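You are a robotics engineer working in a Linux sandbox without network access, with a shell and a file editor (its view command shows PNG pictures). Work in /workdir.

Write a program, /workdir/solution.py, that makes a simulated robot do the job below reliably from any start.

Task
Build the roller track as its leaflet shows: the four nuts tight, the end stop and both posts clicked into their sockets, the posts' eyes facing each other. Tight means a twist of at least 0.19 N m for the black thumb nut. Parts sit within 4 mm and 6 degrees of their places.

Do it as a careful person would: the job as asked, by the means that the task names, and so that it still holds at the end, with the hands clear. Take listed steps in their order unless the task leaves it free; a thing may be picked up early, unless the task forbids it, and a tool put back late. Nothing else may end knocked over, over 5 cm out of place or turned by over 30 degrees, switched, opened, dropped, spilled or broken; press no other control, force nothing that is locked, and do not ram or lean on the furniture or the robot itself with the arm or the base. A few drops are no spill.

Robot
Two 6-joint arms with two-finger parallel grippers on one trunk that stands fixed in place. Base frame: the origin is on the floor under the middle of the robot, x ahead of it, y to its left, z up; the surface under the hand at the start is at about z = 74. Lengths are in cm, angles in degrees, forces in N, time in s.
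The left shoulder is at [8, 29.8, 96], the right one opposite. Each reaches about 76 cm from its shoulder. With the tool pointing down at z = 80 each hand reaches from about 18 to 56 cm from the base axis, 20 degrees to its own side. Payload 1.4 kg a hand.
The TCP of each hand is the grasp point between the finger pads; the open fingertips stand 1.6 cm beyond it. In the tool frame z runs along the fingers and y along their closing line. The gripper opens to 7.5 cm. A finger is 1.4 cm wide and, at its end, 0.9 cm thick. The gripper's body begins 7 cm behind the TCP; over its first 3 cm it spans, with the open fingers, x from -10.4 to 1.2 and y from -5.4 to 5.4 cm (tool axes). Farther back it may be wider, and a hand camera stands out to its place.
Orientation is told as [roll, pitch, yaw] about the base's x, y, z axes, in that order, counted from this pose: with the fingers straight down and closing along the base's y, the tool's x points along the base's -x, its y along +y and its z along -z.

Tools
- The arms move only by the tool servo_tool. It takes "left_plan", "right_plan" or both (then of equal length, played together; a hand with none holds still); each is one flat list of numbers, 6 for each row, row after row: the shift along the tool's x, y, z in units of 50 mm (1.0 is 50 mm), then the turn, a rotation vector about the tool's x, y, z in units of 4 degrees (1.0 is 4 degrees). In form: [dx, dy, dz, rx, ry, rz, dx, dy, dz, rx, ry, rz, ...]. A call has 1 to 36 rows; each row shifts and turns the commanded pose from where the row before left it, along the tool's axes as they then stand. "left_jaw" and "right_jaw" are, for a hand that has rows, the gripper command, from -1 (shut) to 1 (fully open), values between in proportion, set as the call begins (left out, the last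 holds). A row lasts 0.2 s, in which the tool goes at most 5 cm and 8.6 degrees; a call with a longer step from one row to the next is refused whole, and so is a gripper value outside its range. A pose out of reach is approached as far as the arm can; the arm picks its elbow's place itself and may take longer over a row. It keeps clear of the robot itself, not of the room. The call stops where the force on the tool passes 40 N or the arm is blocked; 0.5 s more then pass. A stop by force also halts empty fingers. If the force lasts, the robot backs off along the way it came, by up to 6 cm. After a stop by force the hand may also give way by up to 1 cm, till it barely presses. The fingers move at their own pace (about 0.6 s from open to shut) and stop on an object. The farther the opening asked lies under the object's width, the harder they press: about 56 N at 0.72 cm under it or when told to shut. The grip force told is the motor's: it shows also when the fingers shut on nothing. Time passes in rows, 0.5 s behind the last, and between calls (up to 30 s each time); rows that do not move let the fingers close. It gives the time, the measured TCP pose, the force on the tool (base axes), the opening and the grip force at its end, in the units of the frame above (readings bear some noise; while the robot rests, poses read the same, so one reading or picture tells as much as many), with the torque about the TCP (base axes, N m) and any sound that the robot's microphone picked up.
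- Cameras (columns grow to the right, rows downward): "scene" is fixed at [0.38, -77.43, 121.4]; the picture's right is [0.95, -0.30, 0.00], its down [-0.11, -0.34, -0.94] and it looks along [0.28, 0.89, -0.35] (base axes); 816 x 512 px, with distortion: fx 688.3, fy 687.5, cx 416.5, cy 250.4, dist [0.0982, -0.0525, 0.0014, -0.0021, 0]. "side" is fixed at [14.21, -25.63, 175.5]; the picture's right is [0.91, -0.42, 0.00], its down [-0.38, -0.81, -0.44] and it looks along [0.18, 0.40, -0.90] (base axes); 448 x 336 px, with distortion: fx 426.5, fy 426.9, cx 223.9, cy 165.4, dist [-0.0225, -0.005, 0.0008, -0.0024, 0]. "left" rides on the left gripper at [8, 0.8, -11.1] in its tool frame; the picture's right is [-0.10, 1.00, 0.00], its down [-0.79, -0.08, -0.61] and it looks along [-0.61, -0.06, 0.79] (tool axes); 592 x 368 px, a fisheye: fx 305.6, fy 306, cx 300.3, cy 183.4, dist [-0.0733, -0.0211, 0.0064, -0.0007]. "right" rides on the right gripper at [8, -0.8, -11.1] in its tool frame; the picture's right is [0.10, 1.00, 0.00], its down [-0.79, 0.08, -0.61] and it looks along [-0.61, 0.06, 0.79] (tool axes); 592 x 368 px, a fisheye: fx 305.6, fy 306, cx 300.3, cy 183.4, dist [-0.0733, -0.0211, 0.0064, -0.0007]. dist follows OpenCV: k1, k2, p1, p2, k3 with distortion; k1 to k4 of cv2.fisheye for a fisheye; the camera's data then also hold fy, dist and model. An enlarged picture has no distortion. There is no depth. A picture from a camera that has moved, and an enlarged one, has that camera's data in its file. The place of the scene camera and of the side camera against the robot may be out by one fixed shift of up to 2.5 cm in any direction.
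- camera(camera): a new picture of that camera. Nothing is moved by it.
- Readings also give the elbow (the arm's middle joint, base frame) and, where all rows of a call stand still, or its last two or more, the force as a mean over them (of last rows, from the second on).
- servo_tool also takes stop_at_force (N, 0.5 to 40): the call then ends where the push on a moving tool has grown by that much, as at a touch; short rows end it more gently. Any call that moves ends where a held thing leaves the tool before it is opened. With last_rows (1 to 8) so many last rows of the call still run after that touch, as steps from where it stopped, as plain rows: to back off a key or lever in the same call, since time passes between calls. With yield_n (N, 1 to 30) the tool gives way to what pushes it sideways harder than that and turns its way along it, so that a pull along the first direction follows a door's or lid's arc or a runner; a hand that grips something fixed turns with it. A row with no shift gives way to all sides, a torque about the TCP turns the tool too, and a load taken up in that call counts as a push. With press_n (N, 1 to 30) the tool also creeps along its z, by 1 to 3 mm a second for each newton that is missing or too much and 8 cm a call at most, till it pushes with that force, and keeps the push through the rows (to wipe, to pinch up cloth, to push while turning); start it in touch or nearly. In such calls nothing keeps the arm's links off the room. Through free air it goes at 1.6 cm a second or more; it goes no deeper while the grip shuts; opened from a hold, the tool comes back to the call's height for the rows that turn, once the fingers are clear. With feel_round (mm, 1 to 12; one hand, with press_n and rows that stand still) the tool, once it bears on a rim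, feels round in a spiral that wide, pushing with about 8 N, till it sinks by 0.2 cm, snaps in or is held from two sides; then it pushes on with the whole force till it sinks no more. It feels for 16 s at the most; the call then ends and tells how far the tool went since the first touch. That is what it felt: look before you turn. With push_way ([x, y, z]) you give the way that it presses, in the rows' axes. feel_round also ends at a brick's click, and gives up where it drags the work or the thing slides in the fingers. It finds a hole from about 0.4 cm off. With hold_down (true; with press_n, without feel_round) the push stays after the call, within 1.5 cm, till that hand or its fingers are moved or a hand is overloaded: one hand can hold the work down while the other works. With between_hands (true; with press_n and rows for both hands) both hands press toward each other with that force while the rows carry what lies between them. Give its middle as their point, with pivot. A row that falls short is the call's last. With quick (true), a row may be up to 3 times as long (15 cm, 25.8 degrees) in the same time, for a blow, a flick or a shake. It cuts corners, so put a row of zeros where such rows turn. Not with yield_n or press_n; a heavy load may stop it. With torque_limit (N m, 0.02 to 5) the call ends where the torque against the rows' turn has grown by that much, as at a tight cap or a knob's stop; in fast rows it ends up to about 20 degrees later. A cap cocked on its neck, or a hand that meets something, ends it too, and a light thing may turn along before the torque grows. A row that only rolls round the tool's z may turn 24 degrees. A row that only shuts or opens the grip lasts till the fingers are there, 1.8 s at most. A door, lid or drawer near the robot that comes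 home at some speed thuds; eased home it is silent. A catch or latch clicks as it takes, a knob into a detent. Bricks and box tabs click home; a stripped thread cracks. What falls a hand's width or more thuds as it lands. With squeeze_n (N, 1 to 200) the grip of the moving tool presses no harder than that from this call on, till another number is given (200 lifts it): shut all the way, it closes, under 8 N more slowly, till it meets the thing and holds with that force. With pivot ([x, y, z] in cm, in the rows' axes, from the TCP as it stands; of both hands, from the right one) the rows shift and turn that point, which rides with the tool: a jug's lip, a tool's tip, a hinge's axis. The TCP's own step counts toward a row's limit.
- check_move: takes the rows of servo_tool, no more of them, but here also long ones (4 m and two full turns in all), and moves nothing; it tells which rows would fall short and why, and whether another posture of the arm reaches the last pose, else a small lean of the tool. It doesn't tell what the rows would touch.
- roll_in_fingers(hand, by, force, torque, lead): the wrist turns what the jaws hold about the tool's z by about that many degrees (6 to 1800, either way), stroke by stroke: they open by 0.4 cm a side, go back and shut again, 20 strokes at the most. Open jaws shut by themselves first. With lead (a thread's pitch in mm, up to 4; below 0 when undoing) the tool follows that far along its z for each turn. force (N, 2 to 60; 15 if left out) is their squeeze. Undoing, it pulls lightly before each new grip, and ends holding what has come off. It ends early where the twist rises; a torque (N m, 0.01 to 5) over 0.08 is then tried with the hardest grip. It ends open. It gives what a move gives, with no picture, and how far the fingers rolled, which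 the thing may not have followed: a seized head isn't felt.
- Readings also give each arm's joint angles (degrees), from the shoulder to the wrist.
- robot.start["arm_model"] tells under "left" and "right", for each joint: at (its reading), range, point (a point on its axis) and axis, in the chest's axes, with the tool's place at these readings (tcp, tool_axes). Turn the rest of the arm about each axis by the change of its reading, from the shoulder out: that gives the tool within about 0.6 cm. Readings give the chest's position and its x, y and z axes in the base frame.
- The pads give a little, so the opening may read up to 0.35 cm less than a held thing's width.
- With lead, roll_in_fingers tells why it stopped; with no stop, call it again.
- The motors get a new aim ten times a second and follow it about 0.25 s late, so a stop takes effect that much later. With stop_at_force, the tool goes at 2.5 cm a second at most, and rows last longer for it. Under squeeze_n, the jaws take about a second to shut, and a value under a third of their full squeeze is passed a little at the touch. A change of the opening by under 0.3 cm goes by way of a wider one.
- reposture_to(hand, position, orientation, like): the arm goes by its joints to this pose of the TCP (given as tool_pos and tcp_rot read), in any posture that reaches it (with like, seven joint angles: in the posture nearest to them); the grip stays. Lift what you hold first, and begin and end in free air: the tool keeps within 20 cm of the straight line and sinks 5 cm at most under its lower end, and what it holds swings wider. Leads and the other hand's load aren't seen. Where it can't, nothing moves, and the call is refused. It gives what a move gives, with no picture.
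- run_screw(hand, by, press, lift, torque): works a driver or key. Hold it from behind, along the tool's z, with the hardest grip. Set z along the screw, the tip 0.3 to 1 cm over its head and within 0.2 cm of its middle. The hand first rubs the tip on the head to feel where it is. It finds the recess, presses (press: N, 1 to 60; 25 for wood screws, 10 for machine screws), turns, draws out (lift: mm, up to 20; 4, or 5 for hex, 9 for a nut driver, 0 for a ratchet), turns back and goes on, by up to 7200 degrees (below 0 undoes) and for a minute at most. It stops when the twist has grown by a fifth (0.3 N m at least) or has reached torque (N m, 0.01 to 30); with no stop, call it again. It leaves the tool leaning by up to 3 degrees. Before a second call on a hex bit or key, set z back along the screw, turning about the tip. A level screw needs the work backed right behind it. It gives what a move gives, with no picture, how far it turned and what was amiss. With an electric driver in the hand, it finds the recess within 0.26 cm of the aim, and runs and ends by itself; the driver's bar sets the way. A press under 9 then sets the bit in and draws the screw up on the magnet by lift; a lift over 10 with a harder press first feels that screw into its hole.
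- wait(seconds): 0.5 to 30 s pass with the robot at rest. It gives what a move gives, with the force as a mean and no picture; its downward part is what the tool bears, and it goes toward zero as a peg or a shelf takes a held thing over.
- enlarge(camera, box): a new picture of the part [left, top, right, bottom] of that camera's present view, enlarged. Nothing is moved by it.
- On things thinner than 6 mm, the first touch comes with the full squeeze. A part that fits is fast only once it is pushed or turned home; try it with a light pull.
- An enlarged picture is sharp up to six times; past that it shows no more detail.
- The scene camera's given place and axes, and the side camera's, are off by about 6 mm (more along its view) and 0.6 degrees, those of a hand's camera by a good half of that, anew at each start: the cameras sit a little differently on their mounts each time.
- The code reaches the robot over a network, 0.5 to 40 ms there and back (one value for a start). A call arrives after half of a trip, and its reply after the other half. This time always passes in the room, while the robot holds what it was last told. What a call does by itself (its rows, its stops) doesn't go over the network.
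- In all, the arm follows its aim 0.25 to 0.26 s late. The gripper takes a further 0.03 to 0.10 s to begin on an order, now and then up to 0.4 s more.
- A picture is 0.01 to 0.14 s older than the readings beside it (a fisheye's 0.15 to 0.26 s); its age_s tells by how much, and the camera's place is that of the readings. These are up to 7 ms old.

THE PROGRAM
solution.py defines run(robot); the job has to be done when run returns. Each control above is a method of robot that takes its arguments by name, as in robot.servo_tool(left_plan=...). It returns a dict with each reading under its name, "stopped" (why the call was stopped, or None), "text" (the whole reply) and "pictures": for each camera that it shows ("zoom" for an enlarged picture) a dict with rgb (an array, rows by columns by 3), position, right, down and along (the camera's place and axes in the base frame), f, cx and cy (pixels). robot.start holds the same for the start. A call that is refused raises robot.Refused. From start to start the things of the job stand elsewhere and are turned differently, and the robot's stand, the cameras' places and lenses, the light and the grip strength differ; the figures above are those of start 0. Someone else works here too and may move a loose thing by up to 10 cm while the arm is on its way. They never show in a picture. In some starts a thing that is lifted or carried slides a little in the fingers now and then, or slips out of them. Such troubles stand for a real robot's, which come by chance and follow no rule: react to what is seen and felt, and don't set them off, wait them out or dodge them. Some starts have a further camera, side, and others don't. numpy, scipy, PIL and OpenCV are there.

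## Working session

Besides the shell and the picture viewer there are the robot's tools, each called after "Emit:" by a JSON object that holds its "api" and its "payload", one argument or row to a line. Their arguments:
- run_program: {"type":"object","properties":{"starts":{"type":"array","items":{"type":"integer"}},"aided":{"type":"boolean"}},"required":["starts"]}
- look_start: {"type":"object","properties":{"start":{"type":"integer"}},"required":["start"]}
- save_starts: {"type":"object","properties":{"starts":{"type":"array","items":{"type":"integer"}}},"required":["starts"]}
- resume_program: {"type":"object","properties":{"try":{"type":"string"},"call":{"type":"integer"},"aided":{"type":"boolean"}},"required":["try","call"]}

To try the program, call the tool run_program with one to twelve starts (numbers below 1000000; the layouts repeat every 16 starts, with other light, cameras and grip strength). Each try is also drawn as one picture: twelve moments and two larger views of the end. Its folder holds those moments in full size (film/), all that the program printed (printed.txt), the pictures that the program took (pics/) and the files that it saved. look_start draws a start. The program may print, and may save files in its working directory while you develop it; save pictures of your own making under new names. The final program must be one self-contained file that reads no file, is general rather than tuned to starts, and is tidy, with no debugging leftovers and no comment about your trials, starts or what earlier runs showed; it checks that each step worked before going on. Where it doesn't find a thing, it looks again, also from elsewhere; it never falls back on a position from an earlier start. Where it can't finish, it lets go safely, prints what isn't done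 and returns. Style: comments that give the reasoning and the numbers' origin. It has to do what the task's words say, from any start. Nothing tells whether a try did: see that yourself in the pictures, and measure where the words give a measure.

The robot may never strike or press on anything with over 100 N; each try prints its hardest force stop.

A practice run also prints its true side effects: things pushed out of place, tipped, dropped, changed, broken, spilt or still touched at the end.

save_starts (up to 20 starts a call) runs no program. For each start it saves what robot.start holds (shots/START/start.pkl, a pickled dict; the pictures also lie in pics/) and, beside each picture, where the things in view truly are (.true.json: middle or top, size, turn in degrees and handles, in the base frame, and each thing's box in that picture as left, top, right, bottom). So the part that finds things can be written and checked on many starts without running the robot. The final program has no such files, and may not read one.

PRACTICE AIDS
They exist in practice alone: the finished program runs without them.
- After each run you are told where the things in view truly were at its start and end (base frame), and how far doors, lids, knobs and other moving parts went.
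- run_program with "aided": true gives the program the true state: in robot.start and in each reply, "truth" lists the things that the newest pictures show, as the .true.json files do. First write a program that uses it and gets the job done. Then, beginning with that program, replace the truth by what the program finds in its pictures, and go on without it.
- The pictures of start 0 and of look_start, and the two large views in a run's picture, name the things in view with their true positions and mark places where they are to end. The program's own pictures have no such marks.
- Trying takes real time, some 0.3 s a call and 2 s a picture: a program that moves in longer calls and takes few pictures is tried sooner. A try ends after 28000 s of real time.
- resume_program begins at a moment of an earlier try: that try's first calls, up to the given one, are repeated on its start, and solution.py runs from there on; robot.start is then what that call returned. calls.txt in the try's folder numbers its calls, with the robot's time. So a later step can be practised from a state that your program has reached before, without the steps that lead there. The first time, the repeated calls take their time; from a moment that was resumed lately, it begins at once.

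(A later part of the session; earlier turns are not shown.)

```bash
cd /workdir; cat dev/e19.py; cat dev/lg.sh; dev/lg.sh 031_start34 220 | tail -70
```

```text
def _drop(job,thing,lean,height):
    "practice only: lets a part fall, to try the recovery"
    plan=job.cheapest(thing,None,False) 
    arm=plan.arm; job.reach(plan,plan.grasp.pick,plan.grasp.opening); job.pick(plan)
    spots=job.free_spots(thing,RESTS[thing.kind][-1]); best=(np.inf,None)
    for c,M in spots[:300:3]:
        for a in range(0,360,30):
            T=M@shift(z=height)@Rz(a)@Ry(lean)@DOWN
            if c<best[0]: best=min(best,(c+job.leaning(arm,thing,T,5),T),key=first)
    job.go(arm,best[1]); LOG('DROP',thing.kind,thing.middle,tilt(thing.pose))
    thing.put(thing.pose,None); arm.held=None; arm.jaws(7.5); arm.back_off(); job.lost.append(thing)
def _recover(job,thing,insert):
    for _ in range(9):
        try:
            if _clock()>720: return
            while job.lost: job.seek(job.lost[0]); job.lost.pop(0)
            CHECK(job,'sought')
            if thing.pose[2,2]>0.8: LOG('UPRIGHT'); return True
            job.stuck=[]; plan=job.next_move([thing],SEATS[thing.kind][0],0); arm=plan.arm
            LOG('PLAN',plan.thing.kind,arm.side,plan.cost,plan.thing.middle,"lean %.0f %.0f"%(tilt(plan.thing.pose@plan.grasp.pick),tilt(plan.goal@plan.grasp.hold)),plan.goal[:2,3],tilt(plan.goal))
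            job.carry_out(plan)
        except Trouble as t:
            LOG('TROUBLE',t); CHECK(job,'trouble')
            if isinstance(t,Missing): return
            for arm in job.arms: job.free(arm,t)
def run(robot):
    try:
        job=SKIP(Job,robot)
        easiest=lambda kind: min([t for t in job.things if t.kind==kind and not t.holder],key=lambda t:norm((t.middle-(42,10*np.sign(t.middle[1]),0))[:2]))
        if _START in (35,40,45,47,32,39):
            nut=easiest('nut')
            for lean,h in {35:[(-60,7),(-40,9)],40:[(-45,5),(-65,9)],45:[(-65,9),(-30,6)],47:[(-55,4.5),(-65,8)],32:[(-65,6),(-50,9)],39:[(-70,8),(-45,5)]}[_START]*2:
                if _clock()>480: break
                _drop(job,nut,lean,h)
                if not _recover(job,nut,False): break
        elif _START in (34,44,38):
            t=easiest({34:'stop',44:'sender',38:'reflector'}[_START]); _drop(job,t,-40,8.5)
            if _recover(job,t,True): job.fill(t.kind,SEATS[t.kind][0]); CHECK(job,'in')
        else:
            Job.tighten=lambda *a:None; Job.confirm=lambda *a:None
            job.fill('rail',SEATS['rail'][0]); CHECK(job,'rail')
            for kind,k in (('nut',0),('nut',2),('rail',1),('nut',1),('nut',3)):
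                if _clock()>640: break
                job.fill(kind,SEATS[kind][k]); CHECK(job,'%s%d'%(kind,k))
    except Exception: LOG(_tb.format_exc())
#!/bin/bash
grep -hE '^\[|Error|Trouble|line ' /workdir/runs/$1*/log.txt | grep -v calib | sed -E 's/ +/ /g; s/\[ /[/g; s/ \]/]/g; s/([ [-])0\./\1./g' | cut -c1-${2:-170}
[845.5 v92] miss [.11 -.04 .05 .12 .07 -.12]
[845.5 v93] close [.28 .28]
[848.1 v93] miss [-.12 -.14 .06 -.11 .07 .4]
[848.1 v94] close [.2 .19]
[850.7 v94] miss [.04 -.22 .5 -.14 .07 .16]
[850.7 v95] close [.18 .18]
[854.7 v95] miss [.23 -.51 .38 -.15 .03 -.47]
[859.1 v96] miss [.07 .05 .22 -.3 .36 -.17]
[861.7 v96] miss [-.06 .19 .04 .18 .18 .42]
[861.7 v97] stop [(0.29, array([38.8, -5.5, 76.])), (0.28, array([38.8, -5.6, 76.])), (0.19, array([38.8, -5.3, 75.]))]
[861.7 v97] SOUGHT stop [38.79 -5.54 79.4] .53
[861.7 v97] PLAN stop left .40 [38.79 -5.54 79.4] [. . 7.3] tilt 12 lean 12 12 0 0 
[896.6 v97] miss [-.2 -.74 1.69 -.97 .02 .12]
[896.6 v98] locate stop [-.56 -.12 -1.32 -.03 .06 -.21] .35 222
[896.6 v98] TROUBLE the stop does not show where it was 
[896.6 v98] CHECK trouble cpu 466
[902.8 v98] miss [-.04 .35 -.8 .36 -.14 -.29]
[907.0 v98] miss [-.09 .14 .5 -.21 -.06 -.13]
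[910.6 v99] miss [.02 -.36 .17 .07 -.06 .46]
[910.6 v100] stop [(0.28, array([38.9, -5.3, 74.])), (0.23, array([39.8, -5.6, 76.])), (0.19, array([39.6, -5.4, 75.]))]
[918.8 v100] miss [-.05 .04 .27 .14 .07 -.32]
[918.8 v101] close [.21 .22]
[921.3 v101] miss [.02 .14 -.24 -.28 .07 -.04]
[921.3 v102] close [.2 .27]
[924.1 v102] miss [.05 .16 -.72 .71 -.06 .21]
[928.2 v103] miss [-.12 -.5 .81 -.61 .51 -.11]
[932.0 v103] miss [.06 .56 -.75 .48 -.02 .22]
[932.0 v104] stop [(0.26, array([38.7, -5.6, 75.9])), (0.26, array([38.7, -5.7, 76.])), (0.16, array([39. , -5.1, 75.]))]
[946.8 v104] miss [.38 -.5 .58 -.24 -.32 -.63]
[951.0 v104] miss [-.02 .33 .31 -.41 -.36 -.01]
[951.0 v105] close [.29 .29]
[953.5 v105] miss [-.04 -.41 .43 .03 .23 .01]
[953.5 v106] close [.28 .28]
[957.6 v106] miss [.04 -.17 .3 -.41 .09 .49]
[962.0 v107] miss [.38 -.12 -.1 .35 .06 -.95]
[965.2 v107] miss [.04 .37 -.11 -.21 .21 .21]
[965.2 v108] stop [(0.28, array([38.7, -5.6, 75.9])), (0.27, array([38.6, -5.7, 76.])), (0.17, array([38.9, -5.4, 75.]))]
[984.1 v108] miss [.2 .06 -.58 .68 -.07 -.45]
[988.3 v108] miss [-.37 .35 .52 -.61 -.86 .04]
[988.3 v109] close [.3 .3]
[990.9 v109] miss [.16 .11 -.12 .21 -.17 .04]
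[990.9 v110] close [.29 .29]
[993.5 v110] miss [-.04 -.25 .39 -.51 .11 .04]
[993.5 v111] close [.19 .25]
[996.3 v111] miss [. -.27 -.05 .43 .04 -.15]
[1000.4 v112] miss [.3 .09 .34 -.5 .39 -.17]
[1003.7 v112] miss [.11 .38 -.15 -.02 -.03 .06]
[1003.7 v113] stop [(0.29, array([38.8, -5.5, 76.])), (0.27, array([38.6, -5.7, 76.])), (0.21, array([38.8, -5.4, 75.]))]
[1029.4 v113] miss [.24 -.04 -.33 .08 -.37 -.18]
[1033.5 v113] miss [-.26 .03 .48 -.17 -.46 -.19]
[1033.5 v114] close [.31 .3]
[1036.0 v114] miss [.06 -.47 .42 -.16 .13 .04]
[1036.0 v115] close [.28 .29]
[1038.5 v115] miss [-.13 .47 -.59 .2 .13 .13]
[1038.5 v116] close [.2 .24]
[1042.6 v116] miss [.05 .23 -.14 .32 .05 .1]
[1047.1 v117] miss [.04 -.06 .23 -.49 .43 -.05]
[1049.7 v117] miss [-.23 .1 .4 -.11 .38 .09]
[1049.7 v118] stop [(0.29, array([38.8, -5.5, 76.])), (0.28, array([38.8, -5.5, 76.])), (0.22, array([39. , -4.5, 75.]))]
[1049.7 v118] SOUGHT stop [38.76 -5.49 79.39] .71
[1049.7 v118] PLAN stop left .40 [38.76 -5.49 79.39] [. . 7.3] tilt 12 lean 12 12 0 0 
[1084.6 v118] miss [.17 -.23 .21 -.44 -.08 -.23]
[1084.6 v119] locate stop [-.5 -.07 -1.51 .04 -.08 -.15] .36 219
[1084.6 v119] TROUBLE the stop does not show where it was 
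[1084.6 v119] CHECK trouble cpu 560
[1084.6 v119] Traceback (most recent call last):
 File "solution.py", line 2309, in run
 File "solution.py", line 2154, in fill
 raise Trouble("a %s could not be put in" % kind)
<run_path>.Trouble: a stop could not be put in
```

```bash
cd /workdir; dev/lg.sh 031_start34 220 | grep -v ' miss ' | head -50; ls runs/031_start34 runs/031_start34/* | head -60
```

```text
[8.2 v0] locate stop [.09 .57 -.13 1. .62 -.09] .82 287
[10.8 v1] locate stop [.13 .05 -.02 .15 -.03 -.12] .81 372
[16.6 v1] down [-.02 -.04 -.12 .21 -.27 -.04] [-.7 -1.2 -.4]
[18.5 v1] shut .85 52.20 [-.02 -.04 -.14 .22 -.27 -.04]
[20.0 v2] grip [-.01 -.07 . -.49 -.09 -.26] [.82 301.] or [-.01 -.07 .01 -.51 -.1 -.27] [.85 269.]
[28.3 v2] DROP stop [46.51 -4.54 79.32] 39.64
[39.1 v4] stop [(0.24, array([41.4, -5.3, 74.])), (0.23, array([40.4, -5.9, 76.])), (0.15, array([41.4, -4.8, 75.]))]
[46.8 v5] close [.18 .23]
[49.3 v6] close [.17 .26]
[60.0 v8] stop [(0.26, array([38.9, -5.7, 76.])), (0.21, array([39. , -5.5, 75.])), (0.15, array([41.1, -5.6, 76.]))]
[79.1 v9] close [.28 .28]
[81.8 v10] close [.25 .23]
[93.6 v12] stop [(0.27, array([38.9, -5.7, 76.])), (0.16, array([39.1, -5.1, 75.])), (0.14, array([41.1, -5.6, 76.]))]
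[117.7 v13] close [.28 .28]
[128.0 v15] stop [(0.25, array([38.8, -5.7, 76.])), (0.21, array([38.8, -5.5, 75.])), (0.18, array([41. , -5.5, 75.]))]
[153.6 v16] close [.28 .28]
[156.1 v17] close [.24 .14]
[158.7 v18] close [.18 .19]
[161.3 v19] close [.17 .27]
[172.4 v21] stop [(0.26, array([38.8, -5.7, 76.])), (0.21, array([38.8, -5.5, 75.])), (0.17, array([41. , -5.5, 75.]))]
[208.1 v22] close [.28 .28]
[210.8 v23] close [.19 .23]
[213.4 v24] close [.12 .23]
[216.0 v25] close [.18 .27]
[227.5 v27] stop [(0.27, array([38.8, -5.7, 76.])), (0.21, array([38.8, -5.5, 75.])), (0.16, array([41. , -5.5, 75.]))]
[265.3 v28] close [.28 .28]
[265.3 v28] SOUGHT stop [38.84 -5.71 79.42] .12
[265.3 v28] CHECK sought cpu 142
[265.3 v28] UPRIGHT
[265.3 v28] PLAN stop left .40 [38.84 -5.71 79.42] [. . 7.3] tilt 12 lean 12 12 0 0 
[275.3 v29] locate stop [-.71 -.19 -1.47 -.13 .12 -.04] .36 222
[275.3 v29] TROUBLE the stop does not show where it was 
[275.3 v29] CHECK trouble cpu 143
[289.2 v31] stop [(0.28, array([38.9, -5.3, 74.])), (0.23, array([39.8, -5.6, 76.])), (0.18, array([38.8, -5.5, 75.]))]
[297.1 v32] close [.22 .21]
[299.8 v33] close [.17 .27]
[310.6 v35] stop [(0.26, array([38.6, -5.6, 76.])), (0.25, array([38.6, -5.6, 76.])), (0.19, array([38.7, -5.4, 75.]))]
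[330.9 v36] close [.28 .28]
[333.3 v37] close [.28 .28]
[335.8 v38] close [.19 .2]
[347.9 v40] stop [(0.27, array([38.6, -5.6, 76.])), (0.27, array([38.6, -5.6, 76.])), (0.21, array([38.8, -5.4, 75.]))]
[375.1 v41] close [.28 .28]
[377.7 v42] close [.28 .28]
[380.2 v43] close [.24 .25]
[382.9 v44] close [.12 .18]
[393.5 v46] stop [(0.27, array([38.9, -5.6, 76.])), (0.27, array([38.6, -5.6, 76.])), (0.21, array([38.8, -5.4, 75.]))]
[431.0 v47] close [.29 .29]
[433.6 v48] close [.28 .28]
[436.2 v49] close [.24 .25]
[438.9 v50] close [.11 .21]
runs/031_start34/arm.txt
runs/031_start34/calls.txt
runs/031_start34/ck_1084.60_trouble.pkl
runs/031_start34/ck_265.30_sought.pkl
runs/031_start34/ck_275.30_trouble.pkl
runs/031_start34/ck_496.90_trouble.pkl
runs/031_start34/ck_697.30_trouble.pkl
runs/031_start34/ck_896.60_trouble.pkl
runs/031_start34/film.png
runs/031_start34/log.txt
runs/031_start34/printed.txt
runs/031_start34/solution.py

runs/031_start34:
arm.txt
calls.txt
ck_1084.60_trouble.pkl
ck_265.30_sought.pkl
ck_275.30_trouble.pkl
ck_496.90_trouble.pkl
ck_697.30_trouble.pkl
ck_896.60_trouble.pkl
film
film.png
log.txt
pics
printed.txt
solution.py
views

runs/031_start34/film:
00_0s.png
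01_28s.png
02_60s.png
03_114s.png
04_159s.png
05_228s.png
06_327s.png
07_427s.png
08_547s.png
09_721s.png
10_897s.png
11_1085s.png

runs/031_start34/pics:
000_left.json
000_left.png
000_right.json
000_right.png
000_scene.json
000_scene.png
000_side.json
000_side.png
004_zoom.json
004_zoom.png
006_zoom.json
006_zoom.png
015_zoom.json
015_zoom.png
022_zoom.json
```

```bash
cd /workdir; cat src/10_geometry.py src/20_models.py
```

```text
"""Builds the roller track: side plates, rollers, rails, nuts, end stop and posts, in the leaflet's order.

The arms read some degrees off, and the fits are a millimetre wide. So the hand cameras do the measuring: wire models
of the parts are fitted to the edges in their pictures. That first calibrates each arm, then finds each part just
before it is gripped, and last shows the held part and its seat in one picture, whatever the arm's error is.

Lengths are in cm, angles in degrees, poses are 4 x 4 matrices in the base frame unless they are named otherwise.
"""
import functools
import itertools

import cv2
import numpy as np
from scipy.optimize import least_squares
from scipy.spatial import ConvexHull
from scipy.spatial.transform import Rotation

TABLE = 74.0  # the surface's height, from the task


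class Trouble(Exception):
    """A step did not work out; the text says what was seen or felt."""


class Missing(Trouble):
    """A thing does not show from anywhere, so trying again is of no use."""


class Astray(Trouble):
    """A thing is not where it was thought to be."""

    def __init__(self, thing, what):
        super().__init__("the %s %s" % (thing.kind, what))
        self.thing = thing


# ---------------------------------------------------------------------------------------------------------- geometry

def shift(x=0.0, y=0.0, z=0.0):
    M = np.eye(4)
    M[:3, 3] = x, y, z
    return M


def turn(axis, degrees):
    M = np.eye(4)
    i, j = (axis + 1) % 3, (axis + 2) % 3
    M[i, i] = M[j, j] = np.cos(np.radians(degrees))
    M[j, i] = np.sin(np.radians(degrees))
    M[i, j] = -M[j, i]
    return M


def Rx(degrees):
    return turn(0, degrees)


def Ry(degrees):
    return turn(1, degrees)


def Rz(degrees):
    return turn(2, degrees)


def step(x):
    """The pose that shifts by x[:3] and turns by the rotation vector x[3:]."""
    M = shift(*x[:3])
    M[:3, :3] = cv2.Rodrigues(np.radians(np.asarray(x[3:], float)))[0]
    return M


def twist(M):
    """The inverse of step."""
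    return np.r_[M[:3, 3], Rotation.from_matrix(M[:3, :3]).as_rotvec(degrees=True)]


def inv(M):
    N = np.eye(4)
    N[:3, :3], N[:3, 3] = M[:3, :3].T, -M[:3, 3] @ M[:3, :3]
    return N


def apply(M, P):
    return np.asarray(P, float) @ M[:3, :3].T + M[:3, 3]


def norm(v):
    return np.sqrt(np.square(v).sum(-1))


def unit(v):
    return v / (norm(v)[..., None] + 1e-12)


def cross(a, b):
    return a[..., [1, 2, 0]] * b[..., [2, 0, 1]] - a[..., [2, 0, 1]] * b[..., [1, 2, 0]]


def heading(M):
    return np.degrees(np.arctan2(M[1, 0], M[0, 0]))


def tilt(M):
    return np.degrees(np.arccos(min(abs(M[2, 2]), 1.0)))


def level(M):
    """The upright frame at the place of M."""
    return shift(*M[:3, 3]) @ Rz(heading(M))


def first(items):
    return items[0]


def ramp(x, zero, one):
    return np.clip((x - zero) / (one - zero), 0, 1)


def box(x, y, z):
    return np.array(list(itertools.product(x, y, z)), float)


def drum(levels, sides=24):
    """Corners of a round body about z from (radius, height) pairs; its mean radius is the one given."""
    a = np.arange(sides) * 2 * np.pi / sides
    ring = np.c_[np.cos(a), np.sin(a)] * 2 / (1 + np.cos(np.pi / sides))
    return np.vstack([np.c_[r * ring, np.full(sides, z)] for r, z in levels])


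class Solid:
    """A union of convex pieces, with the edges that a picture can show of it.

    Each edge is (start, end, normal of one face, normal of the other). holes are rims in a level face. With
    grounded, edges on z = 0 are left out, because the contact shadow smears them.
    """

    def __init__(self, pieces, holes=(), grounded=False):
        planes, edges = [], []
        for V in pieces:
            hull = ConvexHull(V)
            faces = hull.equations
            planes.append(faces[np.unique(np.round(faces, 4), axis=0, return_index=True)[1]])
            edges += [[*V[np.delete(corners, k)], faces[i, :3], faces[j, :3]]
                      for i, corners in enumerate(hull.simplices) for k, j in enumerate(hull.neighbors[i])
                      if j > i and faces[i, :3] @ faces[j, :3] < 0.9999]
        self.planes, self.first = np.vstack(planes), np.cumsum([0] + [len(p) for p in planes[:-1]])
        self.corners = np.vstack(pieces)
        self.bounds = box(*zip(self.corners.min(0), self.corners.max(0)))
        self.middle = self.bounds.mean(0)
        self.radius = norm(self.corners - self.middle).max()
        points = np.vstack([np.linspace(a, b, 2 + int(norm(b - a) / 0.5)) for a, b, _, _ in edges])
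        self.points = points[np.unique(np.round(points / 0.3), axis=0, return_index=True)[1]]
        kept = []
        for a, b, m, n in edges:
            if grounded and max(a[2], b[2]) < 1e-3:
                continue
            # Where another piece covers either face, the edge is only a seam.
            P = a + np.linspace(0.0125, 0.9875, 40)[:, None] * (b - a)
            bare = np.minimum(self.gap(P + 0.01 * (m - unit(n - m * (m @ n)))),
                              self.gap(P + 0.01 * (n - unit(m - n * (m @ n))))) >= 0
            kept += [[a + (b - a) * i / 40, a + (b - a) * j / 40, m, n]
                     for i, j in np.flatnonzero(np.diff(np.r_[0, bare, 0])).reshape(-1, 2)]
        sharp = [m @ n < 0.85 for _, _, m, n in kept]  # blunter edges are facets of a round face
        kept += [[a, b] + 2 * [(0, 0, 1 if a[2] else -1)] for rim in holes for a, b in zip(rim, np.roll(rim, 1, 0))]
        self.edges = np.array(kept, float)
        self.sharp = np.array(sharp + [True] * (len(kept) - len(sharp)))

    def gap(self, P):
        """How far the points are outside; a little too small off the corners, negative inside."""
        return np.maximum.reduceat(P @ self.planes[:, :3].T + self.planes[:, 3], self.first, axis=1).min(1)

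    def hides(self, P, eye, margin=0.0):
        """Which of the lines from the points to the eye pass through the solid."""
        a = (P @ self.planes[:, :3].T + self.planes[:, 3] - margin).astype(np.float32)
        b = (self.planes[:, :3] @ eye + self.planes[:, 3] - margin).astype(np.float32)
        t = a / (a - b + 1e-9)
        enter, leave = np.where(a > 0, np.where(b > 0, 2, t), 0), np.where((a <= 0) & (b > 0), t, 1)
        return (np.maximum.reduceat(enter, self.first, axis=1) < np.minimum.reduceat(leave, self.first, axis=1)).any(1)


# ------------------------------------------------------------------------------------------------------------ models
# All sizes were measured by fitting these shapes to close pictures of the kit. The bed's frame has x along the track
# toward the red socket, y toward the white socket and z up from the table.

PITCH, GAUGE, STUD_X, SOCKET_Y = 3.6, 3.6, 10.8, 6.2
BED_TOP, SOCKET_TOP, PILLAR_TOP, RAIL_TOP, STUD_TOP = 1.0, 1.78, 5.6, 6.8, 7.8
SIGNS = (1, -1)


def pair(x):
    return -x, x


def bed_solid():
    floor = BED_TOP - 0.05  # the board's rounded edge shows this much lower than its top
    pieces = [box(pair(12.5), pair(8), (0, floor))]
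    pillar = [np.vstack([box((10.03, 11.6), pair(0.89), (floor, 5.42)), box((10.17, 11.6), pair(0.89), [PILLAR_TOP])]),
              drum([(0.29, PILLAR_TOP), (0.29, STUD_TOP - 0.08), (0.21, STUD_TOP)], 16) + (STUD_X, 0, 0)]
    pillar += [np.vstack([box((9.2, 10.03), (s * 0.34, s * 0.89), (floor, 5.42)),
                          box((9.2, 10.17), (s * 0.51, s * 0.89), [PILLAR_TOP])]) for s in SIGNS]
    pieces += [P * (sx, 1, 1) + (0, sy * GAUGE, 0) for sx in SIGNS for sy in SIGNS for P in pillar]
    wall = np.vstack([box([r], pair(r), [z]) for r, z in
                      ((1.5, floor), (1.5, SOCKET_TOP), (1.23, SOCKET_TOP), (1.13, 1.63), (1.13, floor))])
    pieces += [apply(shift(*at) @ Rz(a), wall) for at in ((0, SOCKET_Y), (0, -SOCKET_Y), (STUD_X, 0))
               for a in (0, 90, 180, 270)]
    return Solid(pieces, grounded=True)


def teeth(length, notch):
    """The x ranges between five notches of that half width."""
    cuts = [-length] + [i * PITCH + s * notch for i in range(-2, 3) for s in (-1, 1)] + [length]
    return list(zip(cuts[::2], cuts[1::2]))


def plate_pieces():
    return [box(pair(9.9), pair(0.3), (0, 3.14))] + [
        np.vstack([box(a, pair(0.3), (3.14, 4.44)), box(b, pair(0.3), [4.6])])
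        for a, b in zip(teeth(9.9, 0.34), teeth(9.9, 0.49))]


def rack_pieces():
    return [box(pair(9.5), pair(4.2), (0, 0.75))] + [
        box((7 * sx, 9 * sx), (2.6 * sy + 0.45 * s, 2.6 * sy + 1.2 * s), (0.75, 2.18))
        for sx, sy, s in itertools.product(SIGNS, repeat=3)]


def tray_pieces():
    return [box(pair(9.4), pair(4.4), (0, 0.45))] + [
        box(x, (3.3 * s, 3.9 * s), (0.45, 2.5)) for x in teeth(9.0, 0.35) for s in SIGNS]


def roller_pieces():
    return [apply(Rx(90), P) for P in [drum([(0.88, -3.1), (1, -2.98), (1, 2.98), (0.88, 3.1)])] +
            [drum([(0.29, 3.1 * s), (0.29, 4.14 * s), (0.24, 4.19 * s)], 16) for s in SIGNS]]


def post_solid():
    """The eye looks along y."""
    return Solid([box(pair(1.1), pair(1.1), (0, 1.17)), box(pair(0.575), pair(0.575), (1.17, 6.25)),
                  box(pair(0.97), pair(0.76), (6.25, 8.36)),
                  apply(shift(z=7.32) @ Rx(-90), drum([(0.67, 0.76), (0.67, 1.16)]))])


def on_leaflet(up, along, out=(0,)):
    """Points on the leaning leaflet. Its frame lies under the last panel, the one with the track from above."""
    return apply(shift(-2.4, 0, 0.6) @ Ry(-60), box(up, along, out))


def leaflet_solid():
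    rims = [on_leaflet(up, along)[[0, 1, 3, 2]] for up, along in
            (((0.8, 27), (-6.4, 33.8)), ((0.8, 27), (7.0, 20.4)), ((9.5, 18.3), (-6.4, 33.8)), ((1.2, 8.1), pair(5.3)))]
    return Solid([on_leaflet((0, 31), (-7.3, 34.7), (-0.3, 0))], rims)


IN_RACK = [shift(0, 2.6 * s, 0.8) for s in SIGNS]
IN_TRAY = [shift(PITCH * i, 0, 2.0) for i in range(-2, 3)]
SOLIDS = {
    "bed": bed_solid(), "plate": Solid(plate_pieces()), "roller": Solid(roller_pieces()),
    "rack": Solid(rack_pieces(), grounded=True), "tray": Solid(tray_pieces(), grounded=True),
    "teeth": Solid(tray_pieces()[1:]),
    "full rack": Solid(rack_pieces() + [apply(M, P) for M in IN_RACK for P in plate_pieces()], grounded=True),
    "full tray": Solid(tray_pieces() + [apply(M, roller_pieces()[0]) for M in IN_TRAY], grounded=True),
    "rail": Solid([box(pair(11.82), pair(0.8), (0, 1.16))],
                  [drum([(0.34, 1.16)], 16) + (s * STUD_X, 0, 0) for s in SIGNS]),
    "nut": Solid([drum([(1.2, 0.4), (1.2, 1.4)]), drum([(0.68, 0), (0.68, 0.4)], 16)],
                 [drum([(0.4, 1.4)], 16), drum([(0.34, 0)], 16)]),
    "stop": Solid([box(pair(1.1), pair(1.1), (0, 1.17)), box(pair(0.48), pair(2.2), (1.35, 6.85))]),
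    "reflector": post_solid(), "sender": post_solid(), "leaflet": leaflet_solid(),
    "stand": Solid([box((4, 16.4), pair(42), (78, 87))]),  # the front of the slab that bears the arms, in the base frame
    "panel": Solid([box((-17, 10), (0, 30), (0, 14))]),  # the neighbouring kit's patch panel, level with the leaflet
}


def resting(kind, M):
    """The pose in which a part that is turned by M touches the table, its middle over the origin."""
    middle = np.array([0, 0, SOLIDS[kind].middle[2]])
    return shift(*-apply(M, middle)[:2], -apply(M, SOLIDS[kind].corners)[:, 2].min()) @ M


# The pitches in which things lie still. A nut may fall on its rim or its top; a toppled part's foot props it up a little.
RESTS = {kind: [resting(kind, Ry(pitch)) for pitch in pitches] for kind, pitches in {
    **dict.fromkeys(("bed", "rack", "tray", "plate", "roller", "rail"), [0]),
    "nut": (0, 90, 180), "stop": (0, 96), "reflector": (0, 91), "sender": (0, 91)}.items()}

# The gripper in the tool frame. A finger is a wedge that flares away from the camera; its inner face is at y = 0.
TIP = 1.6
FINGER_OUTLINE = np.array([  # as the hand camera sees it: outer edge, tip, and the far edge of the inner face
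    [0.53, 2.4, -5.18], [0.51, 0.77, -1.26], [0.5, 0.36, 1.08], [0.53, 0.25, 1.47], [0.48, 0.04, 1.43],
    [-0.46, -0.01, 1.47], [-1.77, 0.0, 0.16], [-2.98, 0.08, -1.19], [-4.75, 0.2, -3.17]])


def finger_solids(levels):
    """Both fingers from cross sections (z, x near the camera, far x, thickness)."""
    cuts = [box((near, far), (0, thick), [z]) for z, near, far, thick in levels]
    return [Solid([np.vstack(two) * (1, s, 1) for two in zip(cuts, cuts[1:])]) for s in SIGNS]


SEEN_FINGERS = finger_solids([(1.47, 0.53, -0.5, 0.28), (-1.26, 0.53, -3.1, 0.78), (-7, 0.6, -8.5, 3.2)])
SOLID_FINGERS = finger_solids([(TIP, 0.7, -0.7, 0.9), (-1.2, 0.7, -4.1, 1), (-4, 0.8, -7.3, 2), (-7, 1.2, -10.4, 2.6)])
PALM = Solid([box((-10.4, 1.6), pair(6), (-10, -7)), box((-10, 0), pair(4), (-20, -10))])
CAMERA = Solid([apply(shift(8, 0, -11.1) @ Ry(-37.6), box(pair(1.4), pair(2.2), (-3.2, 0.1)))])
GUARD = Solid([box((-10.6, 1.4), pair(5), (-10, -2.4))])  # what the robot keeps clear of its stand, as check_move tells


def gripper(tool, width, fingers):
    return [(f, tool @ shift(y=s * width / 2)) for f, s in zip(fingers, SIGNS)] + [(PALM, tool)]


class Thing:
    """A thing on the table, or in a holder (bed, rack, tray or arm) with which it moves; local is its pose in that."""

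    def __init__(self, kind, local, holder=None, solid=None):
        self.kind, self.local, self.holder, self.solid = kind, local, holder, solid or SOLIDS[kind]

    def put(self, pose, holder):
        self.local, self.holder = inv(holder.pose) @ pose if holder else pose, holder

    @property
    def pose(self):
        return self.holder.pose @ self.local if self.holder else self.local

    @property
    def middle(self):
        return apply(self.pose, self.solid.middle)

    @property
    def bounds(self):
        return apply(self.pose, self.solid.bounds)
```

```bash
cd /workdir; cat src/30_vision.py src/35_search.py
```

```text
# ------------------------------------------------------------------------------------------------------------- vision

HUES = {  # middle and half width of the hue, least saturation
    "red": (0, 17, 0.4), "blue": (218, 20, 0.4), "green": (143, 25, 0.35), "yellow": (50, 12, 0.5), "wood": (34, 13, 0.25)}
PAINT = {"roller": "green", "rail": "yellow", "stop": "red", "sender": "blue"}


class View:
    """An enlarged hand-camera picture. Its pose follows the arm's calibration, also a later one."""

    def __init__(self, arm, picture):
        self.arm, self.rgb = arm, picture["rgb"]
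        self.width = max(arm.width, arm.span if arm.held else 0)  # the fingers give round a load
        self.read = joints(shift(*-arm.told_base) @ picture_pose(picture) @ inv(arm.told_mount)) + arm.lash
        self.f, self.centre = picture["f"], np.array([picture["cx"], picture["cy"]]) - 0.5
        self.size = np.array(self.rgb.shape[1::-1])
        lab = cv2.GaussianBlur(cv2.cvtColor(self.rgb.astype(np.float32) / 255, cv2.COLOR_RGB2Lab), (0, 0), 0.6)
        self.lab = (100 * lab).astype(np.int16)  # whole hundredths take half the memory
        self.maps, self.outlines, self.fix = {}, {}, np.eye(4)
        self.beside = []  # the other hand's solids, with their poses

    @property
    def tool(self):
        return self.fix @ self.arm.forward(self.read + self.arm.offsets)

    @property
    def pose(self):
        return self.tool @ self.arm.mount

    def project(self, Q):
        return Q[..., :2] / np.maximum(Q[..., 2:], 1e-3) * self.f + self.centre

    def profiles(self, px, normal, reach):
        """Lab colours across the picture's edges, a pixel apart and averaged a little along them."""
        across = np.arange(-reach, reach + 1)[:, None] * normal[:, None]
        return sum(sample(self.lab, (px + k * normal[:, ::-1] * (1, -1))[:, None] + across) / 300 for k in (-1.7, 0, 1.7))

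    def colour(self, name):
        """How well each pixel has the colour, from 0 to 255; "open" marks those that the gripper does not hide."""
        if "open" not in self.maps:
            self.sort_colours()
        if name == "busy" and name not in self.maps:
            reach = int(self.f / 25) | 1  # the width of a post's stem, seen from afar
            self.maps[name] = cv2.dilate(self.edges()[0], np.ones((reach, reach), np.uint8))
        return 255 - self.maps[name[4:]] if name.startswith("not ") else self.maps[name]

    def sort_colours(self):
        free = np.full(self.rgb.shape[:2], 255, np.uint8)
        for solid, M in gripper(np.eye(4), self.width, SEEN_FINGERS):
            Q = apply(inv(self.arm.mount) @ M, solid.points)
            cv2.fillConvexPoly(free, cv2.convexHull(self.project(Q[Q[:, 2] > 1.5]).astype(np.int32)), 0)
        rgb = cv2.GaussianBlur(self.rgb, (0, 0), 0.8).astype(np.float32) + 4
        self.white = self.arm.white
        if self.white is None:
            # The table is grey, so in a wide view the commonest tint near grey is that of the light and the camera.
            some = rgb[::6, ::6][free[::6, ::6] > 0]
            tints, tint = np.log(some / some.mean(1, keepdims=True)), np.zeros(3)
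            for width in (0.3, 0.2, 0.12, 0.08):
                grey = np.exp(-0.5 * (norm(tints - tint) / width) ** 2) * some.mean(1)
                tint = grey @ tints / (grey.sum() + 1e-6)
            self.white = np.exp(tint) * np.percentile(some.mean(1)[grey >= np.median(grey)], 80)
        hue, saturation, value = cv2.split(cv2.cvtColor((rgb / self.white).astype(np.float32), cv2.COLOR_RGB2HSV))
        maps = {key: ramp(abs((hue - middle + 180) % 360 - 180), half + 4, half - 4) * ramp(saturation, least - 0.1, least + 0.1)
                for key, (middle, half, least) in HUES.items()}
        maps["dark"] = ramp(value, 0.8, 0.55) * ramp(saturation, 0.45, 0.3)
        maps["lighter"] = 1 - 0.6 * maps["dark"]  # asks little, as shadows and the bench's edge are dark too
        maps["black"] = ramp(value, 0.5, 0.3) * ramp(saturation, 0.6, 0.4)
        maps["pale"] = ramp(value, 0.3, 0.5) * ramp(saturation, 0.3, 0.18)
        self.maps.update({key: (255 * m).astype(np.uint8) for key, m in maps.items()}, open=free)

    def edges(self):
        """How clear an edge each pixel has, and across which direction, in steps of 1/256 of a half turn."""
        if "edges" not in self.maps:
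            lab = cv2.GaussianBlur(self.lab.astype(np.float32) / 100, (0, 0), 0.7)
            dx, dy = (cv2.Sobel(lab, cv2.CV_32F, i, 1 - i) / 8 for i in (1, 0))
            xx, yy, xy = (dx * dx).sum(2), (dy * dy).sum(2), (dx * dy).sum(2)
            self.maps["edges"] = ((255 * (xx + yy) / (xx + yy + 1)).astype(np.uint8),
                                  (np.arctan2(2 * xy, xx - yy) * 128 / np.pi % 256).astype(np.uint8))
        return self.maps["edges"]


def sample(image, px):
    return cv2.remap(image, px.astype(np.float32), None, cv2.INTER_LINEAR, borderMode=cv2.BORDER_REPLICATE)


def outline(view, camera, thing, M, blockers, spacing):
    """Points on the edges that the view shows of a thing at M, in its frame: places, directions and ways out of it."""
    N = inv(camera) @ M
    eye, E = inv(N)[:3, 3], thing.solid.edges
    front = np.einsum("ek,efk->fe", eye - E[:, 0], E[:, 2:]) > 0
    rim = front[0] ^ front[1]
    drawn = rim | thing.solid.sharp & front[0]
    E, rim = E[drawn], rim[drawn]
    ends = apply(N, E[:, :2])
    ends[..., 2] = np.maximum(ends[..., 2], 2)
    length = np.minimum(norm(view.project(ends[:, 0]) - view.project(ends[:, 1])), 3000)
    count = np.diff(np.r_[0, np.round(np.cumsum(length) / spacing)]).astype(int)
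    e = np.repeat(np.arange(len(E)), count)
    t = (np.arange(len(e)) - np.repeat(np.cumsum(count) - count, count) + 0.5) / count[e]
    P = E[e, 0] + t[:, None] * (E[e, 1] - E[e, 0])
    Q = apply(N, P)
    px = view.project(Q)
    ok = (Q[:, 2] > 2) & (px > 3).all(1) & (px < view.size - 4).all(1)
    P, e = P[ok], e[ok]
    for other, W, margin in [(thing.solid, M, 0)] + blockers:
        back = inv(W)
        A, source = apply(back @ M, P + 0.02 * (E[e, 2] + E[e, 3])), apply(back, camera[:3, 3])
        way = other.middle - source
        near = np.flatnonzero(way @ way - (unit(A - source) @ way) ** 2 < (other.radius + 0.2) ** 2)
        if len(near):
            gone = near[other.hides(A[near], source, margin)]
            P, e = np.delete(P, gone, 0), np.delete(e, gone)
    return P, unit(E[e, 1] - E[e, 0]), (E[e, 2] + E[e, 3]) * rim[e, None]


class Match:
    """The four strongest picture edges beside each point of some moved things' outlines, up to reach cm away."""

    def __init__(self, view, things, move, reach, others):
        camera, poses, spacing = view.pose, [move @ thing.pose for thing in things], 5 if reach < 0.3 else 9
        self.view, self.from_base, outlines, blockers = view, inv(camera), [], None
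        for thing, M in zip(things, poses):
            # Working out what is hidden takes most of the time, and it changes little while the thing stays near.
            corners, known = apply(self.from_base @ M, thing.solid.bounds), view.outlines.get((thing, spacing))
            if not known or norm(corners - known[0]).max() > 0.05 + 2 * reach:
                blockers = blockers or ([(t.solid, W, 0.04) for t, W in zip(things, poses)] + [(t.solid, t.pose, 0.04) for t in others]
                                        + [(s, W, 0.03) for s, W in gripper(view.tool, view.width, SEEN_FINGERS) + view.beside])
                known = view.outlines[thing, spacing] = corners, *outline(
                    view, camera, thing, M, [b for b in blockers if b[1] is not M], spacing)
            outlines.append((apply(M, known[1]), known[2] @ M[:3, :3].T, known[3] @ M[:3, :3].T))
        self.P, along, out = map(np.vstack, zip(*outlines))
        if not len(self.P):
            return
        Q = apply(self.from_base, self.P)
        self.px = view.project(Q)
        self.normal = unit(view.project(apply(self.from_base, self.P + 0.01 * along)) - self.px)[:, ::-1] * (1, -1)
        self.scale = view.f / np.median(Q[:, 2])
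        self.reach = np.clip(reach * self.scale, 2.5, 40)
        r = int(np.ceil(self.reach))
        colours = view.profiles(self.px, self.normal, r + 2)
        slope = norm(colours[:, 2:] - colours[:, :-2]) / 2
        a, b, c = slope[:, :-2], slope[:, 1:-1], slope[:, 2:]
        peaks = np.where((b > a) & (b >= c), b, 0)
        best = np.argsort(-peaks, axis=1)[:, :4]
        fraction = np.clip((a - c) / np.minimum(2 * (a - 2 * b + c), -1e-6), -0.5, 0.5)
        self.offset = best - r + np.take_along_axis(fraction, best, 1)
        peaks = np.take_along_axis(peaks, best, 1)
        # One Lab unit a pixel is about what stands out from the grain.
        self.strength = peaks ** 2 / (peaks ** 2 + 1) * np.sqrt(peaks / (peaks[:, :1] + 1e-6))
        # An edge of a painted part counts little unless it has that colour on its inner side, or on both sides.
        side = np.sum((view.project(apply(self.from_base, self.P + 0.01 * out)) - self.px) * self.normal, 1)
        inner = (0.5 + np.sign(side.round(6)) / 2)[:, None]
        kinds = np.repeat([thing.kind for thing in things], [len(P) for P, _, _ in outlines])
        for kind in set(kinds) & set(PAINT):
            before, after = (sample(view.colour(PAINT[kind]), self.px[:, None] + (self.offset + k)[..., None] *
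                                    self.normal[:, None]) / 255 for k in (-3, 3))
            self.strength[kinds == kind] *= (0.3 + 0.7 * (inner * before + (1 - inner) * after))[kinds == kind]

    def weigh(self, move, sigma):
        Q = apply(self.from_base @ move, self.P)
        miss = self.offset - np.sum((self.view.project(Q) - self.px) * self.normal, 1)[:, None]
        return Q, miss, self.strength * np.exp(-0.5 * (miss / sigma) ** 2)

    def hits(self, move):
        """How well each point lies on an edge. Edges are rounded by some 0.03 cm, which close up is over a pixel."""
        return self.weigh(move, max(1, 0.035 * self.scale))[2].max(1)

    def equations(self, move, frame, sigma):
        """Normal equations for a further step in the given frame."""
        Q, miss, w = self.weigh(move, sigma)
        total = w.sum(1)
        miss = (w * miss).sum(1) / (total + 1e-9)
        w = total / (total + 0.15) / (2 * max(sigma, 1)) ** 2  # halved, as neighbouring points err together
        N = self.from_base @ frame
        g = np.c_[self.normal, -np.sum(self.normal * Q[:, :2], 1) / Q[:, 2]] * self.view.f / Q[:, 2:] @ N[:3, :3]
        J = np.hstack([g, np.radians(cross(apply(inv(N), Q), g))])
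        return J.T @ (J * w[:, None]), J.T @ (w * miss)


class Fit:
    """Moves some things, as one, onto the edges in the views; pose is where the first of them comes to lie.

    doubt holds the standard errors of their places in cm and degrees, along and about the axes of frame (the first
    thing's upright frame if none is given), and x a first step. score is the share of the outline that ends on edges.
    """

    def __init__(self, things, views, doubt, reaches=(0.5, 0.2, 0.08), others=(), frame=None, x=np.zeros(6)):
        frame = level(things[0].pose) if frame is None else frame
        prior, others = np.diag(1 / np.square(doubt)), [thing for thing in others if thing not in things]
        for reach in reaches:
            begun = frame @ step(x)
            matches = [m for m in (Match(view, things, begun @ inv(frame), reach, others) for view in views) if len(m.P)]
            for share in np.geomspace(0.5, 0.2, 6):
                F, H, g = frame @ step(x), prior.copy(), -prior @ x
                for m in matches:
                    h, b = m.equations(F @ inv(begun), F, max(share * m.reach, 0.8))
                    H, g = H + h, g + b
                x = twist(step(x) @ step(1.3 * np.linalg.solve(H, g)))  # reweighting converges slowly, so overshoot
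        self.move, self.x, self.information = frame @ step(x) @ inv(frame), x, H - prior
        self.pose = self.move @ things[0].pose
        hits = [m.hits(frame @ step(x) @ inv(begun)) for m in matches]
        self.each = np.array([(h.mean(), len(h)) for h in hits]).ravel()
        self.count = sum(map(len, hits))
        self.score = sum(h.sum() for h in hits) / (self.count + 5)


def spread(a, b, reach):
    """First steps for a fit: a grid of three by three along two axes."""
    return [reach * (i * np.eye(6)[a] + j * np.eye(6)[b]) for i in (0, -1, 1) for j in (0, -1, 1)]


def best_fit(things, views, doubt, starts, others, frame=None, reach=0.5):
    """Tries a fit from several first steps, since parallel edges and shadows offer false ones."""
    rough = [Fit(things, views, doubt, (reach, 0.6 * reach), others, frame, np.asarray(x, float)) for x in starts]
    rough.sort(key=lambda fit: -fit.score)
    fits = [Fit(things, views, doubt, (0.2, 0.08), others, frame, fit.x) for fit in rough[:2]]
    return max(fits, key=lambda fit: fit.score)


def finger_outline(view, mount):
    """Pixels on both fingers' silhouettes, with their outward normals."""
    counts = (16, 12, 6, 3, 0, 6, 10, 10)
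    P, D = np.array([(a + (i + 0.5) / n * (b - a), unit(b - a))
                     for a, b, n in zip(FINGER_OUTLINE, FINGER_OUTLINE[1:], counts) for i in range(n)]).swapaxes(0, 1)
    P = np.vstack([(P + (0, view.width / 2, 0)) * (1, s, 1) for s in SIGNS])
    D = np.vstack([D * (s, 1, s) for s in SIGNS])
    px = view.project(apply(inv(mount), P))
    return px, unit(view.project(apply(inv(mount), P + 0.01 * D)) - px)[:, ::-1] * (-1, 1)


def find_mount(arm, views):
    """The camera's pose in the tool frame, from pictures of the dark fingers at two openings."""
    shifts = box(range(-90, 91, 3), range(-90, 91, 3), [0])[:, :2]
    score = 0
    for view in views:
        slope = np.stack(np.gradient(cv2.GaussianBlur(view.lab[..., 0] / 100, (0, 0), 3))[::-1], -1)
        px, normal = finger_outline(view, arm.told_mount)
        at = np.clip(np.round(px + shifts[:, None]), 0, view.size - 1).astype(int)
        score += np.clip(np.sum(slope[at[..., 1], at[..., 0]] * normal, -1), 0, 3).mean(1)
    x = np.r_[-shifts[score.argmax()] / views[0].f * 13, 0, 0, 0, 0]  # the fingers are some 13 cm from the camera
    doubt = np.repeat([0.4, 0.25], 3)  # how differently the cameras sit on their mounts
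    for reach in (20, 10, 5, 3):
        seen = []
        for view in views:
            px, normal = finger_outline(view, arm.told_mount @ step(x))
            light = view.profiles(px, normal, reach + 2)[..., 0]
            slope = (light[:, 2:] - light[:, :-2]) / 2
            k = slope[:, 1:-1].argmax(1)
            a, b, c = (slope[np.arange(len(k)), k + i] for i in range(3))
            offset = k - reach + np.clip((a - c) / np.minimum(2 * (a - 2 * b + c), -1e-6), -0.5, 0.5)
            ok = (b > 2) & (px > 5).all(1) & (px < view.size - 6).all(1)
            seen.append((view, ok, normal, px + offset[:, None] * normal))
        result = least_squares(lambda x: np.concatenate(
            [np.sum((finger_outline(view, arm.told_mount @ step(x))[0] - px) * normal, 1)[ok]
             for view, ok, normal, px in seen] + [x / doubt]), x, loss="soft_l1", max_nfev=12)
        x = result.x
    # The outline has 252 points in the two pictures; a true fit has most of them within a pixel.
    return arm.told_mount @ step(x) if np.sum(abs(result.fun) < 1) > 130 else None


# ------------------------------------------------------------------------------------------------------------- search

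def column(*heights):
    return box([0], [0], heights)


# For each kind: the turn after which it looks the same, the grid step of a search, and points that have a colour seen
# from any side ("not" for those beside it that must not have it). The first group lies about the upright axis.
LOOKS = {
    "bed": (360, 1.0, [("dark", box((-2, 2), (-2, 2), [1])), ("dark", box((-7, -3.5, 3.5, 7), (-6, 0, 6), [1])),
                       ("red", box((9.5, 12.1), pair(1.3), [1.7])), ("blue", box(pair(1.3), (-7.5, -4.9), [1.7]))]),
    "full tray": (180, 0.7, [("green", column(2)), ("green", box(np.arange(-2, 3) * PITCH, (-2.3, 0, 2.3), [2])),
                             ("wood", box((-8.5, -5.4, -1.8, 1.8, 5.4, 8.5), pair(3.6), [2.2]))]),
    "full rack": (180, 0.7, [("wood", column(0.75)), ("wood", box((-8.5, -4, 0, 4, 8.5), (-3.5, 0, 3.5), [0.75])),
                             ("not wood", np.vstack([box(pair(12), (-3, 0, 3), [0]), box((-6, 0, 6), pair(7), [0])]))]),
    "tray": (180, 0.7, [("wood", column(0.45)), ("wood", box((-8.5, -5.4, -1.8, 1.8, 5.4, 8.5), pair(3.6), [2.2]))]),
    "leaflet": (80, 0.7, [("green", on_leaflet([4.7], (-0.5, 0, 0.5))), ("yellow", on_leaflet((3.1, 6.3), (-3, 0, 3))),
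                          ("not dark", on_leaflet((1.6, 10.5, 20), (8, 19, 22, 33)))]),
    "plate": (180, 0.5, [("busy", column(4)), ("pale", box((-9, -5.4, -1.8, 1.8, 5.4, 9), [0], (2, 4.4)))]),
    "rail": (180, 0.5, [("yellow", column(0.6)), ("yellow", box((-11.4, -8, -4, 4, 8, 11.4), pair(0.4), [0.6])),
                        ("not yellow", box((-14.5, -12.9, 12.9, 14.5), [0], [0.5])),
                        ("not yellow", box((-8, 0, 8), pair(1.9), [0.6]))]),
    "roller": (180, 0.5, [("green", column(0)), ("green", box(pair(0.5), (-2.5, 0, 2.5), [0])),
                          ("not green", box([0], pair(4), [0]))]),
    "nut": (0, 0.4, [("dark", drum([(0.6, 0.9)], 6)), ("lighter", drum([(2.1, 0.8)], 10))]),
    "stop": (180, 0.5, [("red", column(0.6, 2, 4, 6.3)), ("red", box([0], pair(1.7), (2, 4, 6.3)))]),
    "sender": (90, 0.5, [("blue", column(0.6, 2, 3.5, 5, 6.6, 7.8))]),
    "reflector": (90, 0.4, [("busy", column(0.6, 3, 5, 7.5)), ("pale", column(0.6, 2, 3.5, 5, 6.6, 7.8))]),
}
LOOKS["rack"] = LOOKS["full rack"]


def least_score(kind):
    """Half the score of a true fit. A roller's is low, as its round ends show few edges."""
    return 0.25 if kind == "roller" else 0.38


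def lookup(view, Q):
    """Rows and columns of points in the camera's frame, and which of them the picture shows."""
    px = view.project(Q) + 0.5
    x, y = np.moveaxis(np.clip(px, 0, view.size - 1).astype(np.int32), -1, 0)
    return (y, x), (Q[..., 2] > 2) & (px > 0).all(-1) & (px < view.size).all(-1) & (view.colour("open")[y, x] > 0)


def placed(N, P):
    """The points P under each of the poses N."""
    return np.einsum("kij,nj->kni", N[:, :3, :3], P, optimize=True) + N[:, None, :3, 3]


def colour_score(groups, poses, views, spread=0.0, unseen=0.2):
    """For each pose, how well the marks have their colours, forgiving spread cm; a hidden group scores unseen."""
    score = 1.0
    for name, P in groups:
        total, count = 0.0, 0.0
        for view in views:
            Q = placed(inv(view.pose) @ poses, P)
            at, seen = lookup(view, Q)
            if seen.any():
                size = 2 * int(spread * view.f / np.median(Q[seen, 2])) + 1
                image = cv2.dilate(view.colour(name), np.ones((size, size), np.uint8))
                total, count = total + (image[at] / 255 * seen).mean(1), count + seen.mean(1)
        score = score * (total + 0.1 * unseen) / (count + 0.1)
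    return score * np.ones(len(poses))


def edge_score(solid, poses, views, spread):
    """For each pose, how much better the pictures' edges agree with the solid's than with edges across them."""
    lengths = norm(solid.edges[:, 1] - solid.edges[:, 0]) * solid.sharp
    at = np.linspace(0, lengths.sum(), 122)[1:-1]
    e = np.searchsorted(np.cumsum(lengths), at)
    a, b, m, n = solid.edges[e].swapaxes(0, 1)
    P = b + unit(a - b) * (np.cumsum(lengths)[e] - at)[:, None]
    total, count = 0.0, 20.0
    for view in views:
        N = inv(view.pose) @ poses
        Q = placed(N, P)
        (y, x), seen = lookup(view, Q)
        if seen.any():
            rays = -np.einsum("kij,ki->kj", N[:, :3, :3], N[:, :3, 3])[:, None] - P
            seen &= np.maximum(np.sum(rays * m, -1), np.sum(rays * n, -1)) > 0
            along = view.project(placed(N, P + 0.05 * unit(b - a))) - view.project(Q)
            k = np.round(np.arctan2(along[..., 0], -along[..., 1]) * 8 / np.pi).astype(int) % 8
            size = 2 * int(spread * view.f / np.median(Q[..., 2]).clip(8) + 0.5) + 1
            clear, across = view.edges()
            maps = np.array([cv2.dilate(clear * (across - np.uint8((32 * i - 25) % 256) < 51), np.ones((size, size), np.uint8))
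                             for i in range(8)])
            total = total + ((maps[k, y, x] / 255 - maps[(k + 4) % 8, y, x] / 510) * seen).sum(1)
            count = count + seen.sum(1)
    return total / count * np.ones(len(poses))


def candidates(kind, views, allowed, count, rest=np.eye(4), spread=0.0):
    """The likeliest poses of a thing that rests on the table where the function allowed says so, best first."""
    period, grid, groups = LOOKS[kind]
    solid, period = SOLIDS[kind], period if tilt(rest) < 1 else 360
    cells = box(np.arange(18, 85, grid), np.arange(-50, 60, grid), [TABLE])  # what the arms reach, and the leaflet
    cells = cells[allowed(cells)]
    poses = np.tile(rest, (len(cells), 1, 1))
    poses[:, :3, 3] += cells
    name, P = groups[0]
    out = norm(apply(rest, P)[:, :2])
    score = colour_score([(name, P[out < out.min() + 0.6])], poses, views, spread)
    cells = cells[np.argsort(-score)[:min(np.sum(score > 0.3), 6000)]]
    if not len(cells):
        return []
    span = norm(apply(rest, solid.corners)[:, :2]).max()
    turns = np.linspace(0, period, int(np.radians(period) * span / grid / 1.2) + 1, endpoint=False)
    best, scores = np.zeros((0, 4, 4)), np.zeros(0)
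    for angle in turns:
        poses = np.tile(Rz(angle) @ rest, (len(cells), 1, 1))
        poses[:, :3, 3] += cells
        best, scores = np.r_[best, poses], np.r_[scores, colour_score(groups, poses, views, spread)]
        keep = np.argsort(-scores)[:400 if kind in PAINT or span > 5 else 6000]  # small grey things are told by edges
        best, scores = best[keep], scores[keep]
    scores *= np.concatenate([edge_score(solid, best[i:i + 1000], views, 0.55 * grid + spread)
                              for i in range(0, len(best), 1000)]).clip(0.01)
    found = []
    while len(found) < count and scores.max() > 0:
        found.append(best[scores.argmax()])
        scores[norm(best[:, :3, 3] - found[-1][:3, 3]) < min(span, 2.0) + 0.2] = 0
    return found


def lengthwise(rail, view, others):
    """How far a rail's colour lies along its length from where it is thought to be, which its long edges cannot tell."""
    marks, steps = box(np.arange(-24, 24, 0.25), [0], [0.55]), np.arange(-12, 12.1, 0.25)
    P, eye = apply(rail.pose, marks), view.pose[:3, 3]
    at, seen = lookup(view, apply(inv(view.pose), P))
    for other in others:
        seen &= ~other.solid.hides(apply(inv(other.pose), P), apply(inv(other.pose), eye), 0.3)
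    yellow, eye = (view.colour("yellow")[at] / 255 - 0.5) / 2 * seen, apply(inv(rail.pose), eye)
    gains = np.array([yellow @ rail.solid.hides(marks - (x, 0, 0), eye - (x, 0, 0)) for x in steps])
    gains -= gains[steps == 0]  # in cm of the line that come to have the right colour
    best = np.argmax(gains - abs(steps) / 5)
    LOG("lengthwise", steps[best], gains[best]) if steps[best] else 0
    return steps[best] if gains[best] > 0.8 else 0


def shown(view, solid, M):
    """The share of a solid that lies in the picture and clear of the gripper."""
    return lookup(view, apply(inv(view.pose) @ M, solid.points))[1].mean()


def vouch(kind, views, guess, others):
    """Fits a candidate in each view that shows it, as the views disagree by millimetres. Gives a score and a pose."""
    solid, fits, hits = SOLIDS[kind], [], []
    for view in views:
        if shown(view, solid, guess) > 0.4:
            fits.append(Fit([Thing(kind, guess)], [view], (0.4, 0.4, 0.05, 0.2, 0.2, 15), (0.6, 0.3, 0.12), others))
            colour = colour_score(LOOKS[kind][2], fits[-1].pose[None], [view], unseen=1)[0]
            hits.append(fits[-1].score * fits[-1].count * min((2 if kind in PAINT else 1.25) * colour, 1))
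    return (sum(hits) / (sum(f.count for f in fits) + 10), fits[np.argmax(hits)].pose) if fits else (0.0, guess)


def eye_forward(post, views, others):
    """The post's pose with its eye along y: of its four quarter turns, that with most of the eye's colour in place."""
    marks = apply(shift(0, 1.18, 7.32) @ Rx(90), drum([(0.2, 0), (0.45, 0)], 8))
    marks = np.vstack([marks, apply(shift(0, 0.98, 7.32) @ Rx(90), drum([(0.7, 0)], 16))])
    colour, poses, votes = "red" if post.kind == "reflector" else "black", [post.pose @ Rz(90 * k) for k in range(4)], []
    for M in poses:
        votes.append(0.0)
        for view in views:
            if shown(view, post.solid, M) > 0.4:
                W = Fit([Thing(post.kind, M)], [view], (0.3, 0.3, 0.05, 0.2, 0.2, 4), (0.4, 0.15), others).pose
                Q = apply(inv(view.pose) @ W, marks)
                at, seen = lookup(view, Q)
                seen &= ~post.solid.hides(marks, apply(inv(W), view.pose[:3, 3]))
                votes[-1] += np.sum((view.colour(colour)[at] / 255 - 0.3) * seen * view.f / Q[:, 2])
    LOG("eye", post.kind, np.array(votes).round())
    return poses[np.argmax(votes)]
```

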